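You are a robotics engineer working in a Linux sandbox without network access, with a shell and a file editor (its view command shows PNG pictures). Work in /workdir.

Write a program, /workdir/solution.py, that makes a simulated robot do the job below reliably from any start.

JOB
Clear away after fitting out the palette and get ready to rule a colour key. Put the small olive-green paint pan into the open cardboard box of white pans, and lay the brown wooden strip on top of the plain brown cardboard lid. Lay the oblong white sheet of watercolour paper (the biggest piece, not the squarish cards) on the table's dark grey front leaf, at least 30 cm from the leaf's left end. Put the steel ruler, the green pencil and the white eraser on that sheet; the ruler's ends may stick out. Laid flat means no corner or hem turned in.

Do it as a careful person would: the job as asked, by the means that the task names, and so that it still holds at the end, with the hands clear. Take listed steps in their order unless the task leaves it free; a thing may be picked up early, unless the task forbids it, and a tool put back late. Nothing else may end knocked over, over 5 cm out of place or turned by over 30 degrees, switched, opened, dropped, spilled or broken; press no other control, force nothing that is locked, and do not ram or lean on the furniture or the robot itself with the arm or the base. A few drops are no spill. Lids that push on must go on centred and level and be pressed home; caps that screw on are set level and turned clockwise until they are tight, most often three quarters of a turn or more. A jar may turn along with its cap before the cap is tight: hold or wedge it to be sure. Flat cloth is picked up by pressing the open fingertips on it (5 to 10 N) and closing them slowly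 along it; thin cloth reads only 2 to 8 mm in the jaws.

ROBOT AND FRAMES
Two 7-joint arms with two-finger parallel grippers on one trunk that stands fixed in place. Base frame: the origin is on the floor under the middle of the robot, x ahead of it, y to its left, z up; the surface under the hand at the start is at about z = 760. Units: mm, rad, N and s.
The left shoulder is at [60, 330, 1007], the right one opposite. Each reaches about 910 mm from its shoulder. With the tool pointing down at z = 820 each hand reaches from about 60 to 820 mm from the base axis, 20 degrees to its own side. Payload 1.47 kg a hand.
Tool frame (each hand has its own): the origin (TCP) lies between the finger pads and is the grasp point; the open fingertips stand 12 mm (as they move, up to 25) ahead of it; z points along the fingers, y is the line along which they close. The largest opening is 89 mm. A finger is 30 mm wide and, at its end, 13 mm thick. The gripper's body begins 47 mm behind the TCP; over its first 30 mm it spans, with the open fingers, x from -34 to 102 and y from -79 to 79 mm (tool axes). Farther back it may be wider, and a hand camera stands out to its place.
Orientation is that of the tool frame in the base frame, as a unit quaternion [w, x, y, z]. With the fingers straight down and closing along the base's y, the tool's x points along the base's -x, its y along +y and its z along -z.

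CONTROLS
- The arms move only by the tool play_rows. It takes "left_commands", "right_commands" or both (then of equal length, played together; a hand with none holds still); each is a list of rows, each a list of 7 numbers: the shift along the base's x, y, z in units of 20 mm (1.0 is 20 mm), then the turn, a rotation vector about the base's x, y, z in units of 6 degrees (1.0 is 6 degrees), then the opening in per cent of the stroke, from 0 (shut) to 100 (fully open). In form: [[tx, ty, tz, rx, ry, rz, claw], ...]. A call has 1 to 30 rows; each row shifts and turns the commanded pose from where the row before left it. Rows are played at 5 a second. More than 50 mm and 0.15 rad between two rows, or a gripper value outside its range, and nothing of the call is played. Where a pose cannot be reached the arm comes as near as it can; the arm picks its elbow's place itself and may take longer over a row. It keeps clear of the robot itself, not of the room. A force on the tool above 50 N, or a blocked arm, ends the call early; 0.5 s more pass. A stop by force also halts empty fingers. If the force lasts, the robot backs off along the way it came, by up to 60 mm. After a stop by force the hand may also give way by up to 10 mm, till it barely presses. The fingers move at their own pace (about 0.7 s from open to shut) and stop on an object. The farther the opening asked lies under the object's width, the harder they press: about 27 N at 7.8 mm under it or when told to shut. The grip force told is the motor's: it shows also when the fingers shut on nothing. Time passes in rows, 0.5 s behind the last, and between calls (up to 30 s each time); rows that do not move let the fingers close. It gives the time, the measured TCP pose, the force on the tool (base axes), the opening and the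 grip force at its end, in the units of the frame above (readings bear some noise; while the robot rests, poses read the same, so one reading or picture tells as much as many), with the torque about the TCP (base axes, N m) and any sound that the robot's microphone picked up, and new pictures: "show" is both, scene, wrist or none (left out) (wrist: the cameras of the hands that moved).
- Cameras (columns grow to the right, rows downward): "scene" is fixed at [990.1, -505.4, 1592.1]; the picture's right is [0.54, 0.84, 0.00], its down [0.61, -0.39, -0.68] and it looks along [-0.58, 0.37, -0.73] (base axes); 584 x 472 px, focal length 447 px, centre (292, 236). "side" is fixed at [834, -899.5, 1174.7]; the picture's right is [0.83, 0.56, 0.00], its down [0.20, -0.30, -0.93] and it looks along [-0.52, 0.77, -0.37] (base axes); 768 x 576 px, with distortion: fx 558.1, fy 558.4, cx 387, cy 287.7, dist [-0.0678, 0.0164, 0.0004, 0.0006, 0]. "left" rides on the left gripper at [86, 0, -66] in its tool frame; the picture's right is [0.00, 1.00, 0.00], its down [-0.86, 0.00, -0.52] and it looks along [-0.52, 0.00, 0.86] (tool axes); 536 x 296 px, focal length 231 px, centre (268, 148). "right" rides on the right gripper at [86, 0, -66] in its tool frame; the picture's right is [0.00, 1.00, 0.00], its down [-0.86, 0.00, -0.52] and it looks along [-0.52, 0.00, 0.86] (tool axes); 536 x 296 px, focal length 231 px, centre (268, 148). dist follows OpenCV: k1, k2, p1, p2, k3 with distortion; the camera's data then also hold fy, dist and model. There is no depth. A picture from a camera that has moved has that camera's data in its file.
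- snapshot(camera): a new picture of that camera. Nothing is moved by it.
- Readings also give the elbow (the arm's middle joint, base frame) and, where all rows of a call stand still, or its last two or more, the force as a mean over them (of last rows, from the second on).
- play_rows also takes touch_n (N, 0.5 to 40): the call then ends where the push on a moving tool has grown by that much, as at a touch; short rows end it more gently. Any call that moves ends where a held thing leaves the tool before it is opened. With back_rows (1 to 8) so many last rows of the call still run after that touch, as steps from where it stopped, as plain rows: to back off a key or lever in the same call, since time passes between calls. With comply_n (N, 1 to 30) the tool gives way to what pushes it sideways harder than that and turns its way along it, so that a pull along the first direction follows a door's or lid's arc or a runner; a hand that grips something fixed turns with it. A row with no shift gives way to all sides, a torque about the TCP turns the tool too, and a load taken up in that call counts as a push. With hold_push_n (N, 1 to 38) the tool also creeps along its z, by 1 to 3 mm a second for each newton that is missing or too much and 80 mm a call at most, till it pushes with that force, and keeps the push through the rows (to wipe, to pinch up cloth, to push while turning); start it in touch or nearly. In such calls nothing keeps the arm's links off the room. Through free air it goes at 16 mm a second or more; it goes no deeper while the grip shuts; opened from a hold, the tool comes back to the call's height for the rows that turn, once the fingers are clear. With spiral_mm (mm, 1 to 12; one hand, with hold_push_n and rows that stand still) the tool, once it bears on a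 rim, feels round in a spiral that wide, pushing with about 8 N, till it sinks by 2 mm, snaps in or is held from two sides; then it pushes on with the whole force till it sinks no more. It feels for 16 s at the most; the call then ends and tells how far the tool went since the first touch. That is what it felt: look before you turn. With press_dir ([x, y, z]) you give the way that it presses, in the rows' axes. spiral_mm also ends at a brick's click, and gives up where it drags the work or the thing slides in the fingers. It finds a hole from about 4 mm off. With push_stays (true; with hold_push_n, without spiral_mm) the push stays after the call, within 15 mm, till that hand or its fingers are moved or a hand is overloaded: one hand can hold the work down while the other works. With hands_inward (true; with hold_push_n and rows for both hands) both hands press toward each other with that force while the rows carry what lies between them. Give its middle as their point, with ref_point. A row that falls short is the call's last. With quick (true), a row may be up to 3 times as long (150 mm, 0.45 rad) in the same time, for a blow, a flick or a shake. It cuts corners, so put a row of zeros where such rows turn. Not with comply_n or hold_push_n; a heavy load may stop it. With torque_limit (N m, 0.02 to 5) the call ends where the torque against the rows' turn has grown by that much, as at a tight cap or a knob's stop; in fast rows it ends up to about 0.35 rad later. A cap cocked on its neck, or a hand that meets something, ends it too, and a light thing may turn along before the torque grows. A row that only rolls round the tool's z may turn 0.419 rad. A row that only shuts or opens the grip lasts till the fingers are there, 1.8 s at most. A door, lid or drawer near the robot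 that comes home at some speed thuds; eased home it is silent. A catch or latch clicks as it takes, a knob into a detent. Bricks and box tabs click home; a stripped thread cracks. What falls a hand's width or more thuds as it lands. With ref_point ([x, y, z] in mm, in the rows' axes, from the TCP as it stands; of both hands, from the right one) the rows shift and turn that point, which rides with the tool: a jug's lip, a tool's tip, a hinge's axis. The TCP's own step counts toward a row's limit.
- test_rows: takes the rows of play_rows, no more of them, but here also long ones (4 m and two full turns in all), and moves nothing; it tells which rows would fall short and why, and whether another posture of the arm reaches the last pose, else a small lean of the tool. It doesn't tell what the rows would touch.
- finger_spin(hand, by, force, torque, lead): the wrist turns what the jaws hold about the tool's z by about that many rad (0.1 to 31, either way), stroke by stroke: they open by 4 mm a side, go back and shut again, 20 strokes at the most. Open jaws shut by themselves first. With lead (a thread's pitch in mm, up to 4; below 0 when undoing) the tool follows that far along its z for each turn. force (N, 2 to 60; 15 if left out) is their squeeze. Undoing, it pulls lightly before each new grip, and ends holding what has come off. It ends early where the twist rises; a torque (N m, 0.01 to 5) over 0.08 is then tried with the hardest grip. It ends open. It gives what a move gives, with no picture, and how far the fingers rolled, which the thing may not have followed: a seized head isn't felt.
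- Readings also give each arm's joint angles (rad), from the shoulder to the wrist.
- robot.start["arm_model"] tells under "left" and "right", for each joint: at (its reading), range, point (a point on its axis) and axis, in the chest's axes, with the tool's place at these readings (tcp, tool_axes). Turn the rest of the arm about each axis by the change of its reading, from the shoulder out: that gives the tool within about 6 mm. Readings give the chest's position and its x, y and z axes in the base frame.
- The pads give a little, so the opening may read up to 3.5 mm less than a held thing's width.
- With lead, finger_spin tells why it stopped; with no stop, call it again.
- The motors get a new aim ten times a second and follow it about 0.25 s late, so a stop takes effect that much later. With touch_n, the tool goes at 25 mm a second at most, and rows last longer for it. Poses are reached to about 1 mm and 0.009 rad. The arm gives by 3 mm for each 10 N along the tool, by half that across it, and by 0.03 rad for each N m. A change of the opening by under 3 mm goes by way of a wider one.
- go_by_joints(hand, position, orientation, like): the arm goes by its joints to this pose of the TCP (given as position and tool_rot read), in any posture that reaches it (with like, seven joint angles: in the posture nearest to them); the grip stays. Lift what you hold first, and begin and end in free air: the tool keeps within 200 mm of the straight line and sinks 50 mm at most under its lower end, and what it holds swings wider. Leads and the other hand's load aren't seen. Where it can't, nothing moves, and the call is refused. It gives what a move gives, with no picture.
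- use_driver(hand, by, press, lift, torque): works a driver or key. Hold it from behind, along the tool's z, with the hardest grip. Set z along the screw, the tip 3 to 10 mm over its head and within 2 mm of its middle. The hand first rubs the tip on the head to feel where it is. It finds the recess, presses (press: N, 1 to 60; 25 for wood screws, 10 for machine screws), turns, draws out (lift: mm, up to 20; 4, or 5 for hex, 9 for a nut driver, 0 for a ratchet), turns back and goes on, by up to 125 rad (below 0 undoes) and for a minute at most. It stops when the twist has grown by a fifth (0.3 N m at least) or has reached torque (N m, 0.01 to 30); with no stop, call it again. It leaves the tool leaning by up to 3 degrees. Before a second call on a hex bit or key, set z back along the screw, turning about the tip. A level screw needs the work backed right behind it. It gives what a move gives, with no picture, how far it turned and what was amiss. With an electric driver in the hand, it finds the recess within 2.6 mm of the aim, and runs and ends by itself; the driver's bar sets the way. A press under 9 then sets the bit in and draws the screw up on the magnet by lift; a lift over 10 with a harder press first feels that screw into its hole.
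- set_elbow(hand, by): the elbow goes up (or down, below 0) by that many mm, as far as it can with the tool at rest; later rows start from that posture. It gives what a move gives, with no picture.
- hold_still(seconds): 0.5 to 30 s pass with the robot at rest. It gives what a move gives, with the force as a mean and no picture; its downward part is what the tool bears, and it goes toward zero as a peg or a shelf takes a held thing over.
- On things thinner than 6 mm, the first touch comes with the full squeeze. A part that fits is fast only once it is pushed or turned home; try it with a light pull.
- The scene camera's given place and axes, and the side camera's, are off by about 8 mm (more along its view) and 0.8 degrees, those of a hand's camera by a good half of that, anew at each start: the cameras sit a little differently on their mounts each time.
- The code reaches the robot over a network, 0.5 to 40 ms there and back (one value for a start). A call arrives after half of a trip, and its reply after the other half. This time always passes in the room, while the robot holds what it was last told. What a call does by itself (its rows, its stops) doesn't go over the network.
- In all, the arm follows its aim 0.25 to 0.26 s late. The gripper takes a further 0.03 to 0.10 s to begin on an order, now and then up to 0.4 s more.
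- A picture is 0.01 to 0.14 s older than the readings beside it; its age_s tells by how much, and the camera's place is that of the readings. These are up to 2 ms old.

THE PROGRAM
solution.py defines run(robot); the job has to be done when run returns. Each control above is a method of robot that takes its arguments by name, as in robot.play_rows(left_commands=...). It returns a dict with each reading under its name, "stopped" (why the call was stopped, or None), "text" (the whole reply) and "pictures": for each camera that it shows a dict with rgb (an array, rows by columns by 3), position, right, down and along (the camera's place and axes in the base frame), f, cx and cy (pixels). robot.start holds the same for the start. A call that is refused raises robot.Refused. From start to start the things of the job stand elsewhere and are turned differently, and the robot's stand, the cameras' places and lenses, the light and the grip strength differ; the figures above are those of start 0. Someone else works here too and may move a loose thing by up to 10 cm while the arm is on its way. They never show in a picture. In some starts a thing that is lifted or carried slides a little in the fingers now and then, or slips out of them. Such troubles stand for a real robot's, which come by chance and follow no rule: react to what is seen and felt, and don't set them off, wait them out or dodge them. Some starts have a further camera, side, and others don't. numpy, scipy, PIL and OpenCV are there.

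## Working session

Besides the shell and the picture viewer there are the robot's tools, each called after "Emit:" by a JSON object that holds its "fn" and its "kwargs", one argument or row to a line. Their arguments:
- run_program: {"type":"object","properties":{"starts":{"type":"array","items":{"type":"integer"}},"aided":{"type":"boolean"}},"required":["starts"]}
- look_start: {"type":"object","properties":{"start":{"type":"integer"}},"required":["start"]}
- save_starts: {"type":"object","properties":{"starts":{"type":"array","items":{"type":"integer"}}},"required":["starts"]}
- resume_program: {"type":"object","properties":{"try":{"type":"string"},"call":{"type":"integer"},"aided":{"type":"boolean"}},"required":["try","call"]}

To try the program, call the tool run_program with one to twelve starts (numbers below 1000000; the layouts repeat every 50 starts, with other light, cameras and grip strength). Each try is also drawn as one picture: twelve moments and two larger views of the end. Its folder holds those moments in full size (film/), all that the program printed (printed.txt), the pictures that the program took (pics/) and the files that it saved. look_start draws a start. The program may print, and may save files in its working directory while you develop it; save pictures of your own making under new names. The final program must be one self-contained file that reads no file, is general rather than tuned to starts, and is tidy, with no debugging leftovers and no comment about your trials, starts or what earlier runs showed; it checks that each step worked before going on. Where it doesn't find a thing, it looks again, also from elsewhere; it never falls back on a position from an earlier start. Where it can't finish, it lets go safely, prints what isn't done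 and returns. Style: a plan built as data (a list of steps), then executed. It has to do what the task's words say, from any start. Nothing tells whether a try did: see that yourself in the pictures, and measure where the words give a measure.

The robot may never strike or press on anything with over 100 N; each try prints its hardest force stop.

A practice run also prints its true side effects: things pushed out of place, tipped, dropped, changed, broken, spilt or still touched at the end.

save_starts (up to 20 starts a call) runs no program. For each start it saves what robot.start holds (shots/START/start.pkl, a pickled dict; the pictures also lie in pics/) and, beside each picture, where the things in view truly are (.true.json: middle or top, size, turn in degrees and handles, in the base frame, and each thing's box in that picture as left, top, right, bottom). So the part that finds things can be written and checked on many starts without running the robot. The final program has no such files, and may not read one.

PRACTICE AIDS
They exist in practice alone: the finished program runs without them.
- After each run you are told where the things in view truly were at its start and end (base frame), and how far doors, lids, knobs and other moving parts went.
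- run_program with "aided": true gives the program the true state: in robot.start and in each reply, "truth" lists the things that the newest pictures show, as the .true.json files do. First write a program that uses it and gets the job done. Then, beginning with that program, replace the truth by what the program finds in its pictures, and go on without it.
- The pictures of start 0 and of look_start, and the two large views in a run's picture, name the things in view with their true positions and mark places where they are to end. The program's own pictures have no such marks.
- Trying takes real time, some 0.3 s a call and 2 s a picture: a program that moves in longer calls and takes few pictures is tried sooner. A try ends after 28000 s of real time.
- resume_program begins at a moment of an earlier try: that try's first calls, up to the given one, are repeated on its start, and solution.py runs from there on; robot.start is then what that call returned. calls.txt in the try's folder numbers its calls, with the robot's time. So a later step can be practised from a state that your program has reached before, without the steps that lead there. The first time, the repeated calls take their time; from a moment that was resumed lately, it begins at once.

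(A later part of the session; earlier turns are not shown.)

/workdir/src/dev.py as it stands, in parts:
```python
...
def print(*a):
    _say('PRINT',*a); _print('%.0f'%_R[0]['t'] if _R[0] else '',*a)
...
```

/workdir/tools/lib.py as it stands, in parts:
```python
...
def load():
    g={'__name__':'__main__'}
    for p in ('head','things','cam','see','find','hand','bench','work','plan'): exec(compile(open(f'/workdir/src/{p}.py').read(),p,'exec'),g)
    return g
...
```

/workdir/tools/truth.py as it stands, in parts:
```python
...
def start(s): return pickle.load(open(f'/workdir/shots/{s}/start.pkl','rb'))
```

Emit:
{"fn": "save_starts", "kwargs": {
  "starts": [150,151,152,153,154,155,156,157,158,159,160,161,162,163,164,165,166,167,168,169]
}}

```text
shots/150: start.pkl, pics/000_scene.true.json, pics/000_right.true.json, pics/000_left.true.json, pics/000_side.true.json
shots/151: start.pkl, pics/000_scene.true.json, pics/000_right.true.json, pics/000_left.true.json, pics/000_side.true.json
shots/152: start.pkl, pics/000_scene.true.json, pics/000_right.true.json, pics/000_left.true.json, pics/000_side.true.json
shots/153: start.pkl, pics/000_scene.true.json, pics/000_right.true.json, pics/000_left.true.json, pics/000_side.true.json
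shots/154: start.pkl, pics/000_scene.true.json, pics/000_right.true.json, pics/000_left.true.json, pics/000_side.true.json
shots/155: start.pkl, pics/000_scene.true.json, pics/000_right.true.json, pics/000_left.true.json, pics/000_side.true.json
shots/156: start.pkl, pics/000_scene.true.json, pics/000_right.true.json, pics/000_left.true.json, pics/000_side.true.json
shots/157: start.pkl, pics/000_scene.true.json, pics/000_right.true.json, pics/000_left.true.json, pics/000_side.true.json
shots/158: start.pkl, pics/000_scene.true.json, pics/000_right.true.json, pics/000_left.true.json, pics/000_side.true.json
shots/159: start.pkl, pics/000_scene.true.json, pics/000_right.true.json, pics/000_left.true.json, pics/000_side.true.json
shots/160: start.pkl, pics/000_scene.true.json, pics/000_right.true.json, pics/000_left.true.json, pics/000_side.true.json
shots/161: start.pkl, pics/000_scene.true.json, pics/000_right.true.json, pics/000_left.true.json, pics/000_side.true.json
shots/162: start.pkl, pics/000_scene.true.json, pics/000_right.true.json, pics/000_left.true.json, pics/000_side.true.json
shots/163: start.pkl, pics/000_scene.true.json, pics/000_right.true.json, pics/000_left.true.json, pics/000_side.true.json
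shots/164: start.pkl, pics/000_scene.true.json, pics/000_right.true.json, pics/000_left.true.json, pics/000_side.true.json
shots/165: start.pkl, pics/000_scene.true.json, pics/000_right.true.json, pics/000_left.true.json, pics/000_side.true.json
shots/166: start.pkl, pics/000_scene.true.json, pics/000_right.true.json, pics/000_left.true.json, pics/000_side.true.json
shots/167: start.pkl, pics/000_scene.true.json, pics/000_right.true.json, pics/000_left.true.json, pics/000_side.true.json
shots/168: start.pkl, pics/000_scene.true.json, pics/000_right.true.json, pics/000_left.true.json, pics/000_side.true.json
shots/169: start.pkl, pics/000_scene.true.json, pics/000_right.true.json, pics/000_left.true.json, pics/000_side.true.json
```

Emit:
{"fn": "save_starts", "kwargs": {
  "starts": [170,171,172,173,174,175,176,177,178,179,180,181,182,183,184,185,187,188,189,200]
}}

```text
shots/170: start.pkl, pics/000_scene.true.json, pics/000_right.true.json, pics/000_left.true.json, pics/000_side.true.json
shots/171: start.pkl, pics/000_scene.true.json, pics/000_right.true.json, pics/000_left.true.json, pics/000_side.true.json
shots/172: start.pkl, pics/000_scene.true.json, pics/000_right.true.json, pics/000_left.true.json, pics/000_side.true.json
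shots/173: start.pkl, pics/000_scene.true.json, pics/000_right.true.json, pics/000_left.true.json, pics/000_side.true.json
shots/174: start.pkl, pics/000_scene.true.json, pics/000_right.true.json, pics/000_left.true.json, pics/000_side.true.json
shots/175: start.pkl, pics/000_scene.true.json, pics/000_right.true.json, pics/000_left.true.json, pics/000_side.true.json
shots/176: start.pkl, pics/000_scene.true.json, pics/000_right.true.json, pics/000_left.true.json, pics/000_side.true.json
shots/177: start.pkl, pics/000_scene.true.json, pics/000_right.true.json, pics/000_left.true.json, pics/000_side.true.json
shots/178: start.pkl, pics/000_scene.true.json, pics/000_right.true.json, pics/000_left.true.json, pics/000_side.true.json
shots/179: start.pkl, pics/000_scene.true.json, pics/000_right.true.json, pics/000_left.true.json, pics/000_side.true.json
shots/180: start.pkl, pics/000_scene.true.json, pics/000_right.true.json, pics/000_left.true.json, pics/000_side.true.json
shots/181: start.pkl, pics/000_scene.true.json, pics/000_right.true.json, pics/000_left.true.json, pics/000_side.true.json
shots/182: start.pkl, pics/000_scene.true.json, pics/000_right.true.json, pics/000_left.true.json, pics/000_side.true.json
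shots/183: start.pkl, pics/000_scene.true.json, pics/000_right.true.json, pics/000_left.true.json, pics/000_side.true.json
shots/184: start.pkl, pics/000_scene.true.json, pics/000_right.true.json, pics/000_left.true.json, pics/000_side.true.json
shots/185: start.pkl, pics/000_scene.true.json, pics/000_right.true.json, pics/000_left.true.json, pics/000_side.true.json
shots/187: start.pkl, pics/000_scene.true.json, pics/000_right.true.json, pics/000_left.true.json, pics/000_side.true.json
shots/188: start.pkl, pics/000_scene.true.json, pics/000_right.true.json, pics/000_left.true.json, pics/000_side.true.json
shots/189: start.pkl, pics/000_scene.true.json, pics/000_right.true.json, pics/000_left.true.json, pics/000_side.true.json
shots/200: start.pkl, pics/000_scene.true.json, pics/000_right.true.json, pics/000_left.true.json, pics/000_side.true.json
```

Emit:
{"fn": "save_starts", "kwargs": {
  "starts": [201,202,203,204,205,206,207,208,209,210,211,212,213,214,215,216,217,218,219,220]
}}

```text
shots/201: start.pkl, pics/000_scene.true.json, pics/000_right.true.json, pics/000_left.true.json, pics/000_side.true.json
shots/202: start.pkl, pics/000_scene.true.json, pics/000_right.true.json, pics/000_left.true.json, pics/000_side.true.json
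shots/203: start.pkl, pics/000_scene.true.json, pics/000_right.true.json, pics/000_left.true.json, pics/000_side.true.json
shots/204: start.pkl, pics/000_scene.true.json, pics/000_right.true.json, pics/000_left.true.json, pics/000_side.true.json
shots/205: start.pkl, pics/000_scene.true.json, pics/000_right.true.json, pics/000_left.true.json, pics/000_side.true.json
shots/206: start.pkl, pics/000_scene.true.json, pics/000_right.true.json, pics/000_left.true.json, pics/000_side.true.json
shots/207: start.pkl, pics/000_scene.true.json, pics/000_right.true.json, pics/000_left.true.json, pics/000_side.true.json
shots/208: start.pkl, pics/000_scene.true.json, pics/000_right.true.json, pics/000_left.true.json, pics/000_side.true.json
shots/209: start.pkl, pics/000_scene.true.json, pics/000_right.true.json, pics/000_left.true.json, pics/000_side.true.json
shots/210: start.pkl, pics/000_scene.true.json, pics/000_right.true.json, pics/000_left.true.json, pics/000_side.true.json
shots/211: start.pkl, pics/000_scene.true.json, pics/000_right.true.json, pics/000_left.true.json, pics/000_side.true.json
shots/212: start.pkl, pics/000_scene.true.json, pics/000_right.true.json, pics/000_left.true.json, pics/000_side.true.json
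shots/213: start.pkl, pics/000_scene.true.json, pics/000_right.true.json, pics/000_left.true.json, pics/000_side.true.json
shots/214: start.pkl, pics/000_scene.true.json, pics/000_right.true.json, pics/000_left.true.json, pics/000_side.true.json
shots/215: start.pkl, pics/000_scene.true.json, pics/000_right.true.json, pics/000_left.true.json, pics/000_side.true.json
shots/216: start.pkl, pics/000_scene.true.json, pics/000_right.true.json, pics/000_left.true.json, pics/000_side.true.json
shots/217: start.pkl, pics/000_scene.true.json, pics/000_right.true.json, pics/000_left.true.json, pics/000_side.true.json
shots/218: start.pkl, pics/000_scene.true.json, pics/000_right.true.json, pics/000_left.true.json, pics/000_side.true.json
shots/219: start.pkl, pics/000_scene.true.json, pics/000_right.true.json, pics/000_left.true.json, pics/000_side.true.json
shots/220: start.pkl, pics/000_scene.true.json, pics/000_right.true.json, pics/000_left.true.json, pics/000_side.true.json
```

Emit:
{"fn": "save_starts", "kwargs": {
  "starts": [221,222,223,224,225,226,227,228,229,230,231,232,233,234,235,236,237,238,239,250]
}}

```text
shots/221: start.pkl, pics/000_scene.true.json, pics/000_right.true.json, pics/000_left.true.json, pics/000_side.true.json
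shots/222: start.pkl, pics/000_scene.true.json, pics/000_right.true.json, pics/000_left.true.json, pics/000_side.true.json
shots/223: start.pkl, pics/000_scene.true.json, pics/000_right.true.json, pics/000_left.true.json, pics/000_side.true.json
shots/224: start.pkl, pics/000_scene.true.json, pics/000_right.true.json, pics/000_left.true.json, pics/000_side.true.json
shots/225: start.pkl, pics/000_scene.true.json, pics/000_right.true.json, pics/000_left.true.json, pics/000_side.true.json
shots/226: start.pkl, pics/000_scene.true.json, pics/000_right.true.json, pics/000_left.true.json, pics/000_side.true.json
shots/227: start.pkl, pics/000_scene.true.json, pics/000_right.true.json, pics/000_left.true.json, pics/000_side.true.json
shots/228: start.pkl, pics/000_scene.true.json, pics/000_right.true.json, pics/000_left.true.json, pics/000_side.true.json
shots/229: start.pkl, pics/000_scene.true.json, pics/000_right.true.json, pics/000_left.true.json, pics/000_side.true.json
shots/230: start.pkl, pics/000_scene.true.json, pics/000_right.true.json, pics/000_left.true.json, pics/000_side.true.json
shots/231: start.pkl, pics/000_scene.true.json, pics/000_right.true.json, pics/000_left.true.json, pics/000_side.true.json
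shots/232: start.pkl, pics/000_scene.true.json, pics/000_right.true.json, pics/000_left.true.json, pics/000_side.true.json
shots/233: start.pkl, pics/000_scene.true.json, pics/000_right.true.json, pics/000_left.true.json, pics/000_side.true.json
shots/234: start.pkl, pics/000_scene.true.json, pics/000_right.true.json, pics/000_left.true.json, pics/000_side.true.json
shots/235: start.pkl, pics/000_scene.true.json, pics/000_right.true.json, pics/000_left.true.json, pics/000_side.true.json
shots/236: start.pkl, pics/000_scene.true.json, pics/000_right.true.json, pics/000_left.true.json, pics/000_side.true.json
shots/237: start.pkl, pics/000_scene.true.json, pics/000_right.true.json, pics/000_left.true.json, pics/000_side.true.json
shots/238: start.pkl, pics/000_scene.true.json, pics/000_right.true.json, pics/000_left.true.json, pics/000_side.true.json
shots/239: start.pkl, pics/000_scene.true.json, pics/000_right.true.json, pics/000_left.true.json, pics/000_side.true.json
shots/250: start.pkl, pics/000_scene.true.json, pics/000_right.true.json, pics/000_left.true.json, pics/000_side.true.json
```

```bash
cd /workdir; cat > tools/t_scan.py <<'E'
import pickle,glob,numpy as np,cv2,json
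from scipy.spatial.transform import Rotation as R
np.set_printoptions(precision=2,suppress=True,linewidth=200)
rows=[]
for f in sorted(glob.glob('/workdir/shots/*/start.pkl'),key=lambda f:int(f.split('/')[-2])):
    n=int(f.split('/')[-2]); s=pickle.load(open(f,'rb')); r=dict(n=n)
    for side,sg in(('left',-1),('right',-1)):
        q=np.array(s[side+'_joint angles']); p=np.array(s[side+'_position'])
        if q[6]>0 or abs(p[1])>400 or abs(p[1])<50 or p[2]<1000 or abs(s[side+'_tool_rot'][2])<0.999: print('odd',n,side,p,q,s[side+'_elbow'])
        im=np.asarray(s['pictures'][side]['rgb']).astype(float); m=np.median(im.reshape(-1,3),0)
        g=im.mean(2); lap=cv2.Laplacian(g,cv2.CV_64F)
        r[side]=(m.mean(),np.log(m[0]/m[2]),(im.max(2)>250).mean(),np.median(abs(lap)),s['pictures'][side]['f'])
    r['chest']=s['chest position']; r['ax']=s['chest axes'][0][1]
    z=[t.get('top',[0,0,0])[2] for t in (lambda j:j if isinstance(j,list) else j.get('things',[]))(json.load(open(f.replace('start.pkl','pics/000_scene.true.json')))) if 'leaf' in str(t.get('name'))] if glob.glob(f.replace('start.pkl','pics/000_scene.true.json')) else []
    r['z']=z
    rows.append(r)
print(len(rows),np.ptp([r['chest'] for r in rows],axis=0),np.ptp([r['ax'] for r in rows]),set(sum((r['z'] for r in rows),[])))
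for i,name in enumerate(('bright','cast','burnt','grain','f')):
    v=sorted((r[s][i],r['n'],s[0]) for r in rows for s in('left','right'))
    print(name,'med %.2f'%v[len(v)//2][0],'low',['%.2f/%d%s'%x for x in v[:6]],'high',['%.2f/%d%s'%x for x in v[-6:]])
E
python3 tools/t_scan.py
```

```text
odd 86 right [ 434.9 -310.  1011.1] [-1.14 -0.68  0.94  2.23  0.54  1.39  2.71] [30.9, -167.5, 1253.9]
odd 87 right [ 328.1 -627.5 1025. ] [-0.98 -0.27  0.13  2.15  0.04  1.26  2.27] [51.2, -306.3, 1299.1]
odd 151 left [ 389.8   39.2 1097. ] [ 0.75 -0.13 -0.03  1.81 -0.    1.46 -2.42] [74.0, 319.9, 1303.6]
odd 162 left [ 431.   315.4 1032.1] [-0.9  -0.53  0.75  2.2   0.36  1.36  2.84] [13.4, 219.5, 1279.5]
odd 169 right [ 426.6 -321.  1066.6] [-1.12 -0.65  0.83  2.1   0.47  1.52  2.71] [28.6, -179.2, 1261.0]
odd 201 left [ 390.1   34.4 1072.8] [ 0.57 -0.12  0.15  1.87  0.02  1.39 -2.43] [70.5, 314.5, 1302.6]
odd 201 right [ 493.6 -405.1 1015.6] [-0.99 -0.18  0.77  2.04  0.13  1.24  2.86] [84.2, -300.1, 1300.8]
130 [0.4 0.4 0.4] 0.0002 {760.0}
bright med 103.00 low ['74.67/36l', '77.00/4l', '77.33/80r', '78.00/88r', '80.00/2r', '80.33/151r'] high ['128.33/172l', '129.00/10l', '131.67/12l', '133.00/228l', '133.67/165r', '153.33/9l']
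cast med -0.06 low ['-0.27/3l', '-0.20/10l', '-0.20/186r', '-0.19/27r', '-0.18/189l', '-0.18/168r'] high ['0.07/170r', '0.07/214l', '0.08/233r', '0.09/174r', '0.09/162r', '0.18/175r']
burnt med 0.00 low ['0.00/0l', '0.00/2r', '0.00/3l', '0.00/4l', '0.00/6l', '0.00/7l'] high ['0.11/89r', '0.12/205l', '0.12/84r', '0.13/27r', '0.14/10l', '0.15/9l']
grain med 3.00 low ['2.33/166r', '2.33/162l', '2.33/171l', '2.33/8r', '2.33/9r', '2.33/27r'] high ['3.67/167l', '3.67/167r', '3.67/19l', '3.67/232l', '4.00/150r', '4.33/20r']
f med 231.00 low ['231.00/0l', '231.00/0r', '231.00/1l', '231.00/1r', '231.00/2l', '231.00/2r'] high ['231.00/238l', '231.00/238r', '231.00/239l', '231.00/239r', '231.00/250l', '231.00/250r']
```

Emit:
{"fn": "run_program", "kwargs": {
  "starts": [162,169,201,151,175,165,228,172,189,150,174,233]
}}

```text
start 162: the program ran to its end; ended at 370 s after 222 calls; force stops 0; side effects: none; picture: runs/030_start162/film.png
truly, at the start (base frame, mm): full pan middle [512.0, -17.0, 765.0], turned 34.0 degrees; cardboard box middle [698.0, -195.0, 779.0], turned -148.0 degrees; wooden strip middle [699.0, -11.0, 767.0], turned 103.0 degrees; cardboard box lid middle [790.0, -30.0, 772.0], turned -90.0 degrees; watercolour paper sheet middle [795.0, 250.0, 760.0]; table front leaf top [491.0, -100.0, 760.0], turned -90.0 degrees; steel ruler middle [644.0, 212.0, 761.0], turned -100.0 degrees; pencil middle [488.0, 467.0, 764.0], turned 43.0 degrees; eraser middle [509.0, 347.0, 766.0], turned -44.0 degrees; full pan middle [656.0, -184.0, 789.0], turned -56.0 degrees; half pan middle [663.0, -164.0, 779.0], turned -58.0 degrees; full pan middle [650.0, -184.0, 769.0], turned -149.0 degrees; full pan middle [667.0, -192.0, 779.0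], turned -148.0 degrees; full pan middle [688.0, -152.0, 789.0], turned -57.0 degrees; full pan middle [685.0, -151.0, 779.0], turned -58.0 degrees; sponge middle [706.0, 527.0, 776.0]
truly, at the end (base frame, mm): full pan middle [695.0, -208.0, 789.0], turned 122.0 degrees; cardboard box middle [698.0, -195.0, 779.0], turned -148.0 degrees; wooden strip middle [791.0, -29.0, 787.0], turned 140.0 degrees; cardboard box lid middle [790.0, -30.0, 772.0], turned -90.0 degrees; watercolour paper sheet middle [492.0, 250.0, 760.0]; table front leaf top [491.0, -100.0, 760.0], turned -90.0 degrees; steel ruler middle [492.0, 249.0, 762.0], turned -89.0 degrees; pencil middle [530.0, 250.0, 764.0], turned -89.0 degrees; eraser middle [454.0, 250.0, 766.0], turned -90.0 degrees; sponge middle [706.0, 527.0, 776.0]
truly, parts that move: kitchen scale tare button slides from 0 (shut) to 2 (open) mm: -0 at the start, -0 to -0 on the way, -0 at the end; paper tin lid turns from 0 (shut) to 150 (open) degrees: -0 at the start, -0 to -0 on the way, -0 at the end
370 All done.

start 169: the program ran to its end; ended at 468 s after 273 calls; force stops 0; side effects: none; picture: runs/030_start169/film.png
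truly, at the start (base frame, mm): full pan middle [496.0, -380.0, 765.0], turned 11.0 degrees; cardboard box middle [682.0, -355.0, 779.0], turned -66.0 degrees; wooden strip middle [725.0, -240.0, 767.0], turned 161.0 degrees; cardboard box lid middle [740.0, -130.0, 772.0], turned -90.0 degrees; watercolour paper sheet middle [745.0, 150.0, 760.0]; table front leaf top [441.0, -200.0, 760.0], turned -90.0 degrees; steel ruler middle [610.0, 150.0, 761.0], turned -90.0 degrees; pencil middle [509.0, 310.0, 764.0], turned -89.0 degrees; eraser middle [399.0, 19.0, 766.0], turned -39.0 degrees; full pan middle [638.0, -359.0, 789.0], turned 25.0 degrees; half pan middle [653.0, -345.0, 789.0], turned -64.0 degrees; full pan middle [635.0, -339.0, 769.0], turned -66.0 degrees; half pan middle [646.0, -385.0, 779.0], turned 24.0 degrees; full pan middle [668.0, -327.0, 789.0], turned 26.0 degrees; full pan middle [665.0, -395.0, 789.0], turned 26.0 degrees; full pan middle [667.0, -361.0, 779.0], turned -65.0 degrees
truly, at the end (base frame, mm): full pan middle [697.0, -363.0, 789.0], turned 24.0 degrees; cardboard box middle [682.0, -355.0, 779.0], turned -66.0 degrees; wooden strip middle [739.0, -130.0, 787.0], turned -148.0 degrees; cardboard box lid middle [740.0, -130.0, 772.0], turned -90.0 degrees; watercolour paper sheet middle [441.0, 226.0, 760.0]; table front leaf top [441.0, -200.0, 760.0], turned -90.0 degrees; steel ruler middle [440.0, 226.0, 762.0], turned -90.0 degrees; pencil middle [478.0, 226.0, 764.0], turned -90.0 degrees; eraser middle [402.0, 225.0, 766.0], turned -90.0 degrees; sponge middle [656.0, 427.0, 776.0]; full pan middle [638.0, -359.0, 789.0], turned 25.0 degrees; half pan middle [646.0, -385.0, 779.0], turned 24.0 degrees; full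 pan middle [665.0, -395.0, 789.0], turned 26.0 degrees; half pan middle [653.0, -345.0, 789.0], turned -64.0 degrees; full pan middle [674.0, -385.0, 779.0], turned -66.0 degrees; full pan middle [667.0, -361.0, 779.0], turned -65.0 degrees
truly, parts that move: kitchen scale tare button slides from 0 (shut) to 2 (open) mm: -0 at the start, -0 to -0 on the way, -0 at the end; paper tin lid turns from 0 (shut) to 150 (open) degrees: -0 at the start, -0 to -0 on the way, -0 at the end
146 sheet on the front leaf: the ruler slipped out of the fingers
213 sheet on the front leaf: the pencil slipped out of the fingers
468 All done.

start 201: the program ran to its end; ended at 377 s after 227 calls; force stops 0; side effects: none; picture: runs/030_start201/film.png
truly, at the start (base frame, mm): full pan middle [403.0, -461.0, 765.0], turned -103.0 degrees; cardboard box middle [603.0, -374.0, 779.0], turned -16.0 degrees; wooden strip middle [579.0, -169.0, 767.0], turned 66.0 degrees; cardboard box lid middle [681.0, -98.0, 772.0], turned -172.0 degrees; watercolour paper sheet middle [695.0, 150.0, 760.0]; table front leaf top [391.0, -200.0, 760.0], turned -90.0 degrees; steel ruler middle [547.0, 109.0, 761.0], turned 69.0 degrees; pencil middle [328.0, 121.0, 764.0], turned -86.0 degrees; eraser middle [425.0, -13.0, 766.0], turned -165.0 degrees; half pan middle [577.0, -390.0, 789.0], turned -14.0 degrees; full pan middle [578.0, -410.0, 789.0], turned 76.0 degrees; full pan middle [573.0, -367.0, 789.0], turned 77.0 degrees; half pan middle [577.0, -347.0, 789.0], turned 68.0 degrees; full pan middle [568.0, -363.0, 779.0], turned -15.0 degrees; full pan middle [580.0, -413.0, 779.0], turned 75.0 degrees; half pan middle [581.0, -382.0, 779.0], turned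 -15.0 degrees
truly, at the end (base frame, mm): full pan middle [626.0, -366.0, 788.0], turned -105.0 degrees; cardboard box middle [603.0, -374.0, 779.0], turned -16.0 degrees; wooden strip middle [682.0, -99.0, 787.0], turned 59.0 degrees; cardboard box lid middle [681.0, -98.0, 772.0], turned -172.0 degrees; watercolour paper sheet middle [391.0, 199.0, 760.0]; table front leaf top [391.0, -200.0, 760.0], turned -90.0 degrees; steel ruler middle [393.0, 200.0, 762.0], turned 90.0 degrees; pencil middle [355.0, 197.0, 764.0], turned -90.0 degrees; eraser middle [432.0, 199.0, 766.0], turned -90.0 degrees; full pan middle [578.0, -410.0, 789.0], turned 76.0 degrees; full pan middle [580.0, -413.0, 779.0], turned 75.0 degrees; half pan middle [577.0, -390.0, 789.0], turned -14.0 degrees; full pan middle [573.0, -367.0, 789.0], turned 77.0 degrees; full pan middle [568.0, -363.0, 779.0], turned -15.0 degrees; half pan middle [581.0, -382.0, 779.0], turned -15.0 degrees; half pan middle [604.0, -421.0, 779.0], turned 75.0 degrees
truly, parts that move: kitchen scale tare button slides from 0 (shut) to 2 (open) mm: -0 at the start, -0 to -0 on the way, -0 at the end; paper tin lid turns from 0 (shut) to 150 (open) degrees: -0 at the start, -0 to -0 on the way, -0 at the end
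99 wooden strip on the cardboard lid: the fingers met something beside the wooden strip
377 All done.

start 151: the program ran to its end; ended at 423 s after 254 calls; force stops 0; side effects: none; picture: runs/030_start151/film.png
truly, at the start (base frame, mm): full pan middle [403.0, -461.0, 765.0], turned -104.0 degrees; cardboard box middle [603.0, -374.0, 779.0], turned -16.0 degrees; wooden strip middle [579.0, -169.0, 767.0], turned 66.0 degrees; cardboard box lid middle [681.0, -98.0, 772.0], turned -172.0 degrees; watercolour paper sheet middle [695.0, 150.0, 760.0]; table front leaf top [391.0, -200.0, 760.0], turned -90.0 degrees; steel ruler middle [547.0, 109.0, 761.0], turned 69.0 degrees; pencil middle [328.0, 120.0, 764.0], turned -86.0 degrees; eraser middle [425.0, -13.0, 766.0], turned -165.0 degrees; half pan middle [577.0, -347.0, 789.0], turned 68.0 degrees; full pan middle [576.0, -333.0, 779.0], turned -15.0 degrees; full pan middle [573.0, -367.0, 789.0], turned 77.0 degrees; half pan middle [577.0, -390.0, 789.0], turned -14.0 degrees; full pan middle [591.0, -353.0, 779.0], turned -15.0 degrees; half pan middle [581.0, -382.0, 779.0], turned -15.0 degrees; full pan middle [578.0, -410.0, 789.0], turned 76.0 degrees
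truly, at the end (base frame, mm): full pan middle [623.0, -362.0, 789.0], turned -106.0 degrees; cardboard box middle [603.0, -374.0, 779.0], turned -16.0 degrees; wooden strip middle [681.0, -98.0, 787.0], turned 58.0 degrees; cardboard box lid middle [681.0, -98.0, 772.0], turned -172.0 degrees; watercolour paper sheet middle [393.0, 150.0, 760.0]; table front leaf top [391.0, -200.0, 760.0], turned -90.0 degrees; steel ruler middle [395.0, 149.0, 762.0], turned 90.0 degrees; pencil middle [357.0, 148.0, 764.0], turned -89.0 degrees; eraser middle [433.0, 125.0, 766.0], turned 90.0 degrees; full pan middle [578.0, -410.0, 789.0], turned 76.0 degrees; half pan middle [577.0, -390.0, 789.0], turned -14.0 degrees; full pan middle [573.0, -367.0, 789.0], turned 77.0 degrees; half pan middle [581.0, -382.0, 779.0], turned -15.0 degrees; half pan middle [603.0, -421.0, 779.0], turned 75.0 degrees; half pan middle [577.0, -347.0, 789.0], turned 68.0 degrees; full pan middle [598.0, -389.0, 779.0], turned -14.0 degrees
truly, parts that move: kitchen scale tare button slides from 0 (shut) to 2 (open) mm: -0 at the start, -0 to -0 on the way, -0 at the end; paper tin lid turns from 0 (shut) to 150 (open) degrees: -0 at the start, -0 to -0 on the way, -0 at the end
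183 sheet on the front leaf: the pencil slipped out of the fingers
272 ruler on the sheet: the ruler slipped out of the fingers
423 All done.

start 175: the program ran to its end; ended at 354 s after 207 calls; force stops 0; side effects: none; picture: runs/030_start175/film.png
truly, at the start (base frame, mm): full pan middle [444.0, -163.0, 765.0], turned 62.0 degrees; cardboard box middle [626.0, -382.0, 779.0], turned -143.0 degrees; wooden strip middle [567.0, -165.0, 767.0], turned 55.0 degrees; cardboard box lid middle [674.0, -99.0, 772.0], turned 0.0 degrees; watercolour paper sheet middle [695.0, 200.0, 760.0]; table front leaf top [391.0, -150.0, 760.0], turned -90.0 degrees; steel ruler middle [576.0, 257.0, 761.0], turned -96.0 degrees; pencil middle [296.0, 275.0, 764.0], turned 63.0 degrees; eraser middle [501.0, 100.0, 766.0], turned 104.0 degrees; sponge middle [606.0, 477.0, 776.0]; half pan middle [574.0, -367.0, 779.0], turned -53.0 degrees; half pan middle [588.0, -354.0, 779.0], turned -53.0 degrees; full pan middle [584.0, -375.0, 789.0], turned -51.0 degrees; full pan middle [612.0, -340.0, 789.0], turned -52.0 degrees; full pan middle [609.0, -340.0, 779.0], turned -53.0 degrees
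truly, at the end (base frame, mm): full pan middle [626.0, -398.0, 789.0], turned 127.0 degrees; cardboard box middle [626.0, -382.0, 779.0], turned -143.0 degrees; wooden strip middle [674.0, -99.0, 787.0], turned 50.0 degrees; cardboard box lid middle [674.0, -99.0, 772.0], turned 0.0 degrees; watercolour paper sheet middle [391.0, 200.0, 760.0]; table front leaf top [391.0, -150.0, 760.0], turned -90.0 degrees; steel ruler middle [391.0, 199.0, 762.0], turned -90.0 degrees; pencil middle [350.0, 201.0, 764.0], turned 90.0 degrees; eraser middle [429.0, 197.0, 766.0], turned 90.0 degrees; full pan middle [584.0, -375.0, 789.0], turned -51.0 degrees; sponge middle [606.0, 477.0, 776.0]; half pan middle [574.0, -367.0, 779.0], turned -53.0 degrees; full pan middle [577.0, -375.0, 769.0], turned -144.0 degrees; full pan middle [595.0, -382.0, 779.0], turned -143.0 degrees; full pan middle [598.0, -403.0, 769.0], turned -144.0 degrees; full pan middle [613.0, -408.0, 779.0], turned -143.0 degrees
truly, parts that move: kitchen scale tare button slides from 0 (shut) to 2 (open) mm: -0 at the start, -0 to -0 on the way, -0 at the end; paper tin lid turns from 0 (shut) to 150 (open) degrees: -0 at the start, -0 to -0 on the way, -0 at the end
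354 All done.

start 165: the program ran to its end; ended at 377 s after 223 calls; force stops 0; side effects: none; picture: runs/030_start165/film.png
truly, at the start (base frame, mm): full pan middle [555.0, -154.0, 765.0], turned 92.0 degrees; cardboard box middle [760.0, -370.0, 779.0], turned 171.0 degrees; wooden strip middle [670.0, -179.0, 767.0], turned 78.0 degrees; cardboard box lid middle [788.0, -153.0, 772.0], turned -6.0 degrees; watercolour paper sheet middle [795.0, 150.0, 760.0]; table front leaf top [491.0, -200.0, 760.0], turned -90.0 degrees; steel ruler middle [660.0, 150.0, 761.0], turned -90.0 degrees; pencil middle [571.0, 231.0, 764.0], turned -82.0 degrees; eraser middle [390.0, 301.0, 766.0], turned -22.0 degrees
truly, at the end (base frame, mm): full pan middle [742.0, -381.0, 789.0], turned 82.0 degrees; cardboard box middle [760.0, -370.0, 779.0], turned 171.0 degrees; wooden strip middle [785.0, -152.0, 787.0], turned 44.0 degrees; cardboard box lid middle [788.0, -153.0, 772.0], turned -6.0 degrees; watercolour paper sheet middle [491.0, 149.0, 760.0]; table front leaf top [491.0, -200.0, 760.0], turned -90.0 degrees; steel ruler middle [491.0, 149.0, 762.0], turned -90.0 degrees; pencil middle [529.0, 147.0, 764.0], turned -91.0 degrees; eraser middle [452.0, 149.0, 766.0], turned -90.0 degrees; sponge middle [706.0, 427.0, 776.0]; full pan middle [721.0, -400.0, 769.0], turned 173.0 degrees; full pan middle [732.0, -379.0, 779.0], turned 172.0 degrees; kitchen scale middle [750.0, 550.0, 769.0], turned -90.0 degrees; full pan middle [726.0, -365.0, 769.0], turned 170.0 degrees
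truly, parts that move: kitchen scale tare button slides from 0 (shut) to 2 (open) mm: -0 at the start, -0 to -0 on the way, -0 at the end; paper tin lid turns from 0 (shut) to 150 (open) degrees: -0 at the start, -0 to -0 on the way, -0 at the end
148 sheet on the front leaf: the ruler slipped out of the fingers
377 All done.

start 228: the program ran to its end; ended at 369 s after 219 calls; force stops 0; side effects: none; picture: runs/030_start228/film.png
truly, at the start (base frame, mm): full pan middle [511.0, -437.0, 765.0], turned 171.0 degrees; cardboard box middle [670.0, -314.0, 779.0], turned -69.0 degrees; wooden strip middle [635.0, -100.0, 767.0], turned -90.0 degrees; cardboard box lid middle [727.0, -53.0, 772.0], turned 156.0 degrees; watercolour paper sheet middle [745.0, 200.0, 760.0]; table front leaf top [441.0, -150.0, 760.0], turned -90.0 degrees; steel ruler middle [610.0, 200.0, 761.0], turned -90.0 degrees; pencil middle [384.0, 141.0, 764.0], turned -139.0 degrees; eraser middle [478.0, 369.0, 766.0], turned -130.0 degrees; full pan middle [626.0, -316.0, 789.0], turned 22.0 degrees; full pan middle [625.0, -319.0, 779.0], turned 21.0 degrees; half pan middle [642.0, -303.0, 789.0], turned -67.0 degrees; full pan middle [624.0, -296.0, 769.0], turned -68.0 degrees; full pan middle [658.0, -286.0, 789.0], turned 23.0 degrees; half pan middle [651.0, -302.0, 779.0], turned -69.0 degrees; half pan middle [633.0, -342.0, 779.0], turned 21.0 degrees
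truly, at the end (base frame, mm): full pan middle [686.0, -323.0, 789.0], turned -157.0 degrees; cardboard box middle [670.0, -314.0, 779.0], turned -69.0 degrees; wooden strip middle [726.0, -53.0, 787.0], turned -154.0 degrees; cardboard box lid middle [727.0, -53.0, 772.0], turned 156.0 degrees; watercolour paper sheet middle [443.0, 200.0, 760.0]; table front leaf top [441.0, -150.0, 760.0], turned -90.0 degrees; steel ruler middle [442.0, 201.0, 762.0], turned -92.0 degrees; pencil middle [480.0, 197.0, 764.0], turned -91.0 degrees; eraser middle [404.0, 200.0, 766.0], turned -92.0 degrees; kitchen scale tare button middle [614.0, 545.0, 779.0], slid to -0.0 (shut 0.0, open 2.0); sponge middle [656.0, 477.0, 776.0]; half pan middle [641.0, -360.0, 779.0], turned 21.0 degrees; half pan middle [633.0, -342.0, 779.0], turned 21.0 degrees; full pan middle [626.0, -316.0, 789.0], turned 22.0 degrees; full pan middle [651.0, -353.0, 789.0], turned 23.0 degrees; full pan middle [625.0, -319.0, 779.0], turned 21.0 degrees
truly, parts that move: kitchen scale tare button slides from 0 (shut) to 2 (open) mm: -0 at the start, -0 to -0 on the way, -0 at the end; paper tin lid turns from 0 (shut) to 150 (open) degrees: -0 at the start, -0 to -0 on the way, -0 at the end
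369 All done.

start 172: the program ran to its end; ended at 368 s after 221 calls; force stops 0; side effects: none; picture: runs/030_start172/film.png
truly, at the start (base frame, mm): full pan middle [488.0, -362.0, 765.0], turned 68.0 degrees; cardboard box middle [689.0, -368.0, 779.0], turned -46.0 degrees; wooden strip middle [635.0, -100.0, 767.0], turned -90.0 degrees; cardboard box lid middle [721.0, -120.0, 772.0], turned 10.0 degrees; watercolour paper sheet middle [745.0, 200.0, 760.0]; table front leaf top [441.0, -150.0, 760.0], turned -90.0 degrees; steel ruler middle [658.0, 322.0, 761.0], turned -179.0 degrees; pencil middle [480.0, 55.0, 764.0], turned 37.0 degrees; eraser middle [391.0, 410.0, 766.0], turned -131.0 degrees; half pan middle [680.0, -331.0, 789.0], turned 37.0 degrees; full pan middle [666.0, -347.0, 789.0], turned 46.0 degrees; full pan middle [686.0, -319.0, 779.0], turned -46.0 degrees; half pan middle [659.0, -369.0, 789.0], turned -44.0 degrees; full pan middle [639.0, -369.0, 769.0], turned -45.0 degrees; full pan middle [649.0, -387.0, 789.0], turned 45.0 degrees; half pan middle [666.0, -364.0, 779.0], turned -46.0 degrees
truly, at the end (base frame, mm): full pan middle [705.0, -369.0, 789.0], turned 44.0 degrees; cardboard box middle [689.0, -368.0, 779.0], turned -46.0 degrees; wooden strip middle [727.0, -29.0, 787.0], turned -119.0 degrees; cardboard box lid middle [727.0, -29.0, 772.0], turned 11.0 degrees; watercolour paper sheet middle [442.0, 199.0, 760.0]; table front leaf top [441.0, -150.0, 760.0], turned -90.0 degrees; steel ruler middle [442.0, 197.0, 762.0], turned 89.0 degrees; pencil middle [404.0, 197.0, 764.0], turned -91.0 degrees; eraser middle [480.0, 197.0, 766.0], turned -91.0 degrees; kitchen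 scale tare button middle [614.0, 545.0, 779.0], slid to -0.0 (shut 0.0, open 2.0); full pan middle [649.0, -387.0, 789.0], turned 45.0 degrees; sponge middle [656.0, 477.0, 776.0]; full pan middle [649.0, -390.0, 779.0], turned 44.0 degrees; full pan middle [639.0, -369.0, 769.0], turned -45.0 degrees; half pan middle [666.0, -409.0, 779.0], turned 44.0 degrees; half pan middle [659.0, -369.0, 789.0], turned -44.0 degrees
truly, parts that move: kitchen scale tare button slides from 0 (shut) to 2 (open) mm: -0 at the start, -0 to -0 on the way, -0 at the end; paper tin lid turns from 0 (shut) to 150 (open) degrees: -0 at the start, -0 to -0 on the way, -0 at the end
113 wooden strip on the cardboard lid: the cardboard lid is no longer where it was seen
237 ruler on the sheet: the ruler slipped out of the fingers
368 All done.

start 189: the program ran to its end; ended at 372 s after 221 calls; force stops 0; side effects: none; picture: runs/030_start189/film.png
truly, at the start (base frame, mm): full pan middle [496.0, -511.0, 765.0], turned 18.0 degrees; cardboard box middle [690.0, -464.0, 779.0], turned 105.0 degrees; wooden strip middle [755.0, -346.0, 767.0], turned 175.0 degrees; cardboard box lid middle [719.0, -203.0, 772.0], turned 0.0 degrees; watercolour paper sheet middle [745.0, 150.0, 760.0]; table front leaf top [441.0, -200.0, 760.0], turned -90.0 degrees; steel ruler middle [649.0, 164.0, 761.0], turned -87.0 degrees; pencil middle [510.0, 102.0, 764.0], turned 166.0 degrees; eraser middle [386.0, 286.0, 766.0], turned 165.0 degrees; full pan middle [647.0, -440.0, 769.0], turned 107.0 degrees; full pan middle [670.0, -442.0, 779.0], turned 106.0 degrees
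truly, at the end (base frame, mm): full pan middle [670.0, -454.0, 789.0], turned 16.0 degrees; cardboard box middle [690.0, -464.0, 779.0], turned 105.0 degrees; wooden strip middle [718.0, -202.0, 787.0], turned -130.0 degrees; cardboard box lid middle [719.0, -203.0, 772.0], turned 0.0 degrees; watercolour paper sheet middle [442.0, 150.0, 760.0]; table front leaf top [441.0, -200.0, 760.0], turned -90.0 degrees; steel ruler middle [440.0, 151.0, 762.0], turned -90.0 degrees; pencil middle [479.0, 149.0, 764.0], turned 90.0 degrees; eraser middle [403.0, 149.0, 766.0], turned -90.0 degrees; kitchen scale tare button middle [614.0, 495.0, 779.0], slid to -0.0 (shut 0.0, open 2.0); full pan middle [647.0, -440.0, 769.0], turned 107.0 degrees; full pan middle [653.0, -463.0, 769.0], turned 107.0 degrees; full pan middle [659.0, -484.0, 769.0], turned 107.0 degrees; full pan middle [669.0, -508.0, 779.0], turned 106.0 degrees; half pan middle [680.0, -501.0, 789.0], turned -171.0 degrees; sponge middle [656.0, 427.0, 776.0]
truly, parts that move: kitchen scale tare button slides from 0 (shut) to 2 (open) mm: -0 at the start, -0 to -0 on the way, -0 at the end; mixing flap turns from 0 (shut) to 184 (open) degrees: 184 at the start, 184 to 184 on the way, 184 at the end; pan rack spring tab turns from -5 (shut) to 12 (open) degrees: -1.3 at the start, -1.3 to -1.3 on the way, -1.3 at the end; paper tin lid turns from 0 (shut) to 150 (open) degrees: -0 at the start, -0 to -0 on the way, -0 at the end
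372 All done.

start 150: the program ran to its end; ended at 471 s after 295 calls; force stops 0; side effects: none; picture: runs/030_start150/film.png
truly, at the start (base frame, mm): full pan middle [394.0, -537.0, 765.0], turned 43.0 degrees; cardboard box middle [585.0, -336.0, 779.0], turned -177.0 degrees; wooden strip middle [589.0, -223.0, 767.0], turned 17.0 degrees; cardboard box lid middle [644.0, -117.0, 772.0], turned 101.0 degrees; watercolour paper sheet middle [695.0, 200.0, 760.0]; table front leaf top [391.0, -150.0, 760.0], turned -90.0 degrees; steel ruler middle [560.0, 200.0, 761.0], turned -90.0 degrees; pencil middle [392.0, 413.0, 764.0], turned -104.0 degrees; eraser middle [355.0, 125.0, 766.0], turned -74.0 degrees; full pan middle [554.0, -307.0, 789.0], turned -84.0 degrees; half pan middle [550.0, -295.0, 779.0], turned -86.0 degrees; half pan middle [569.0, -292.0, 779.0], turned -86.0 degrees; full pan middle [560.0, -319.0, 779.0], turned -176.0 degrees; full pan middle [597.0, -294.0, 789.0], turned -85.0 degrees; half pan middle [604.0, -313.0, 789.0], turned -175.0 degrees; full pan middle [585.0, -320.0, 779.0], turned -175.0 degrees
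truly, at the end (base frame, mm): full pan middle [572.0, -349.0, 789.0], turned 93.0 degrees; cardboard box middle [585.0, -336.0, 779.0], turned -177.0 degrees; wooden strip middle [644.0, -119.0, 787.0], turned 42.0 degrees; cardboard box lid middle [644.0, -117.0, 772.0], turned 101.0 degrees; watercolour paper sheet middle [392.0, 199.0, 760.0]; table front leaf top [391.0, -150.0, 760.0], turned -90.0 degrees; steel ruler middle [392.0, 198.0, 762.0], turned -90.0 degrees; pencil middle [429.0, 201.0, 764.0], turned 90.0 degrees; eraser middle [354.0, 198.0, 766.0], turned -90.0 degrees; kitchen scale tare button middle [564.0, 545.0, 779.0], slid to -0.0 (shut 0.0, open 2.0); full pan middle [553.0, -373.0, 769.0], turned -175.0 degrees; sponge middle [606.0, 477.0, 776.0]; full pan middle [559.0, -351.0, 779.0], turned -176.0 degrees; full pan middle [576.0, -372.0, 769.0], turned -175.0 degrees; full pan middle [550.0, -338.0, 769.0], turned -178.0 degrees; full pan middle [584.0, -353.0, 779.0], turned -176.0 degrees
truly, parts that move: kitchen scale tare button slides from 0 (shut) to 2 (open) mm: -0 at the start, -0 to -0 on the way, -0 at the end; mixing flap turns from 0 (shut) to 184 (open) degrees: 184 at the start, 184 to 184 on the way, 184 at the end; paper tin lid turns from 0 (shut) to 150 (open) degrees: -0 at the start, -0 to -0 on the way, -0 at the end
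76 olive pan in the box of pans: the fingers missed the olive pan
221 sheet on the front leaf: the pencil slipped out of the fingers
331 ruler on the sheet: the ruler slipped out of the fingers
471 All done.

start 174: the program ran to its end; ended at 340 s after 206 calls; force stops 0; side effects: none; picture: runs/030_start174/film.png
truly, at the start (base frame, mm): full pan middle [555.0, -386.0, 765.0], turned -169.0 degrees; cardboard box middle [648.0, -292.0, 779.0], turned 100.0 degrees; wooden strip middle [620.0, -72.0, 767.0], turned 55.0 degrees; cardboard box lid middle [741.0, -58.0, 772.0], turned -85.0 degrees; watercolour paper sheet middle [745.0, 200.0, 760.0]; table front leaf top [441.0, -150.0, 760.0], turned -90.0 degrees; steel ruler middle [598.0, 205.0, 761.0], turned -85.0 degrees; pencil middle [385.0, -23.0, 764.0], turned 138.0 degrees; eraser middle [416.0, 203.0, 766.0], turned -177.0 degrees; full pan middle [607.0, -264.0, 769.0], turned 101.0 degrees; full pan middle [630.0, -269.0, 779.0], turned 100.0 degrees; full pan middle [612.0, -287.0, 769.0], turned 101.0 degrees; full pan middle [631.0, -293.0, 779.0], turned 100.0 degrees; full pan middle [615.0, -309.0, 769.0], turned 102.0 degrees; full pan middle [642.0, -258.0, 769.0], turned 99.0 degrees; half pan middle [634.0, -328.0, 789.0], turned -177.0 degrees
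truly, at the end (base frame, mm): full pan middle [634.0, -281.0, 789.0], turned -170.0 degrees; cardboard box middle [648.0, -292.0, 779.0], turned 100.0 degrees; wooden strip middle [742.0, -59.0, 787.0], turned 37.0 degrees; cardboard box lid middle [741.0, -58.0, 772.0], turned -85.0 degrees; watercolour paper sheet middle [453.0, 204.0, 760.0]; table front leaf top [441.0, -150.0, 760.0], turned -90.0 degrees; steel ruler middle [453.0, 203.0, 762.0], turned -76.0 degrees; pencil middle [414.0, 196.0, 764.0], turned 104.0 degrees; eraser middle [491.0, 214.0, 766.0], turned 104.0 degrees; kitchen scale tare button middle [614.0, 545.0, 779.0], slid to -0.0 (shut 0.0, open 2.0); sponge middle [656.0, 477.0, 776.0]; full pan middle [623.0, -334.0, 779.0], turned 100.0 degrees; half pan middle [634.0, -328.0, 789.0], turned -177.0 degrees; full pan middle [615.0, -309.0, 769.0], turned 102.0 degrees; full pan middle [634.0, -312.0, 779.0], turned 100.0 degrees; full pan middle [654.0, -322.0, 789.0], turned -168.0 degrees
truly, parts that move: kitchen scale tare button slides from 0 (shut) to 2 (open) mm: -0 at the start, -0 to -0 on the way, -0 at the end; paper tin lid turns from 0 (shut) to 150 (open) degrees: -0 at the start, -0 to -0 on the way, -0 at the end
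340 All done.

start 233: the program ran to its end; ended at 425 s after 259 calls; force stops 0; side effects: none; picture: runs/030_start233/film.png
truly, at the start (base frame, mm): full pan middle [345.0, -212.0, 765.0], turned 84.0 degrees; cardboard box middle [660.0, -169.0, 779.0], turned -147.0 degrees; wooden strip middle [656.0, -21.0, 767.0], turned 87.0 degrees; cardboard box lid middle [740.0, -30.0, 772.0], turned -90.0 degrees; watercolour paper sheet middle [745.0, 250.0, 760.0]; table front leaf top [441.0, -100.0, 760.0], turned -90.0 degrees; steel ruler middle [610.0, 250.0, 761.0], turned -90.0 degrees; pencil middle [493.0, 411.0, 764.0], turned 91.0 degrees; eraser middle [553.0, 345.0, 766.0], turned 51.0 degrees; full pan middle [618.0, -159.0, 789.0], turned -55.0 degrees; half pan middle [609.0, -150.0, 779.0], turned -57.0 degrees; half pan middle [625.0, -138.0, 779.0], turned -57.0 degrees; full pan middle [629.0, -166.0, 779.0], turned -147.0 degrees; full pan middle [649.0, -127.0, 789.0], turned -56.0 degrees; full pan middle [645.0, -195.0, 779.0], turned -147.0 degrees; full pan middle [646.0, -126.0, 779.0], turned -57.0 degrees
truly, at the end (base frame, mm): full pan middle [656.0, -189.0, 789.0], turned 124.0 degrees; cardboard box middle [660.0, -169.0, 779.0], turned -147.0 degrees; wooden strip middle [742.0, -30.0, 787.0], turned 31.0 degrees; cardboard box lid middle [740.0, -30.0, 772.0], turned -90.0 degrees; watercolour paper sheet middle [445.0, 250.0, 760.0]; table front leaf top [441.0, -100.0, 760.0], turned -90.0 degrees; steel ruler middle [446.0, 250.0, 762.0], turned -94.0 degrees; pencil middle [408.0, 252.0, 764.0], turned 86.0 degrees; eraser middle [484.0, 246.0, 766.0], turned 86.0 degrees; kitchen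 scale tare button middle [614.0, 595.0, 779.0], slid to -0.0 (shut 0.0, open 2.0); sponge middle [656.0, 527.0, 776.0]; kitchen scale middle [700.0, 650.0, 769.0], turned -90.0 degrees
truly, parts that move: kitchen scale tare button slides from 0 (shut) to 2 (open) mm: -0 at the start, -0 to -0 on the way, -0 at the end; mixing flap turns from 0 (shut) to 184 (open) degrees: 184 at the start, 184 to 184 on the way, 184 at the end; paper tin lid turns from 0 (shut) to 150 (open) degrees: -0 at the start, -0 to -0 on the way, -0 at the end
79 olive pan in the box of pans: the olive pan slipped out of the fingers
280 ruler on the sheet: the ruler slipped out of the fingers
425 All done.
```

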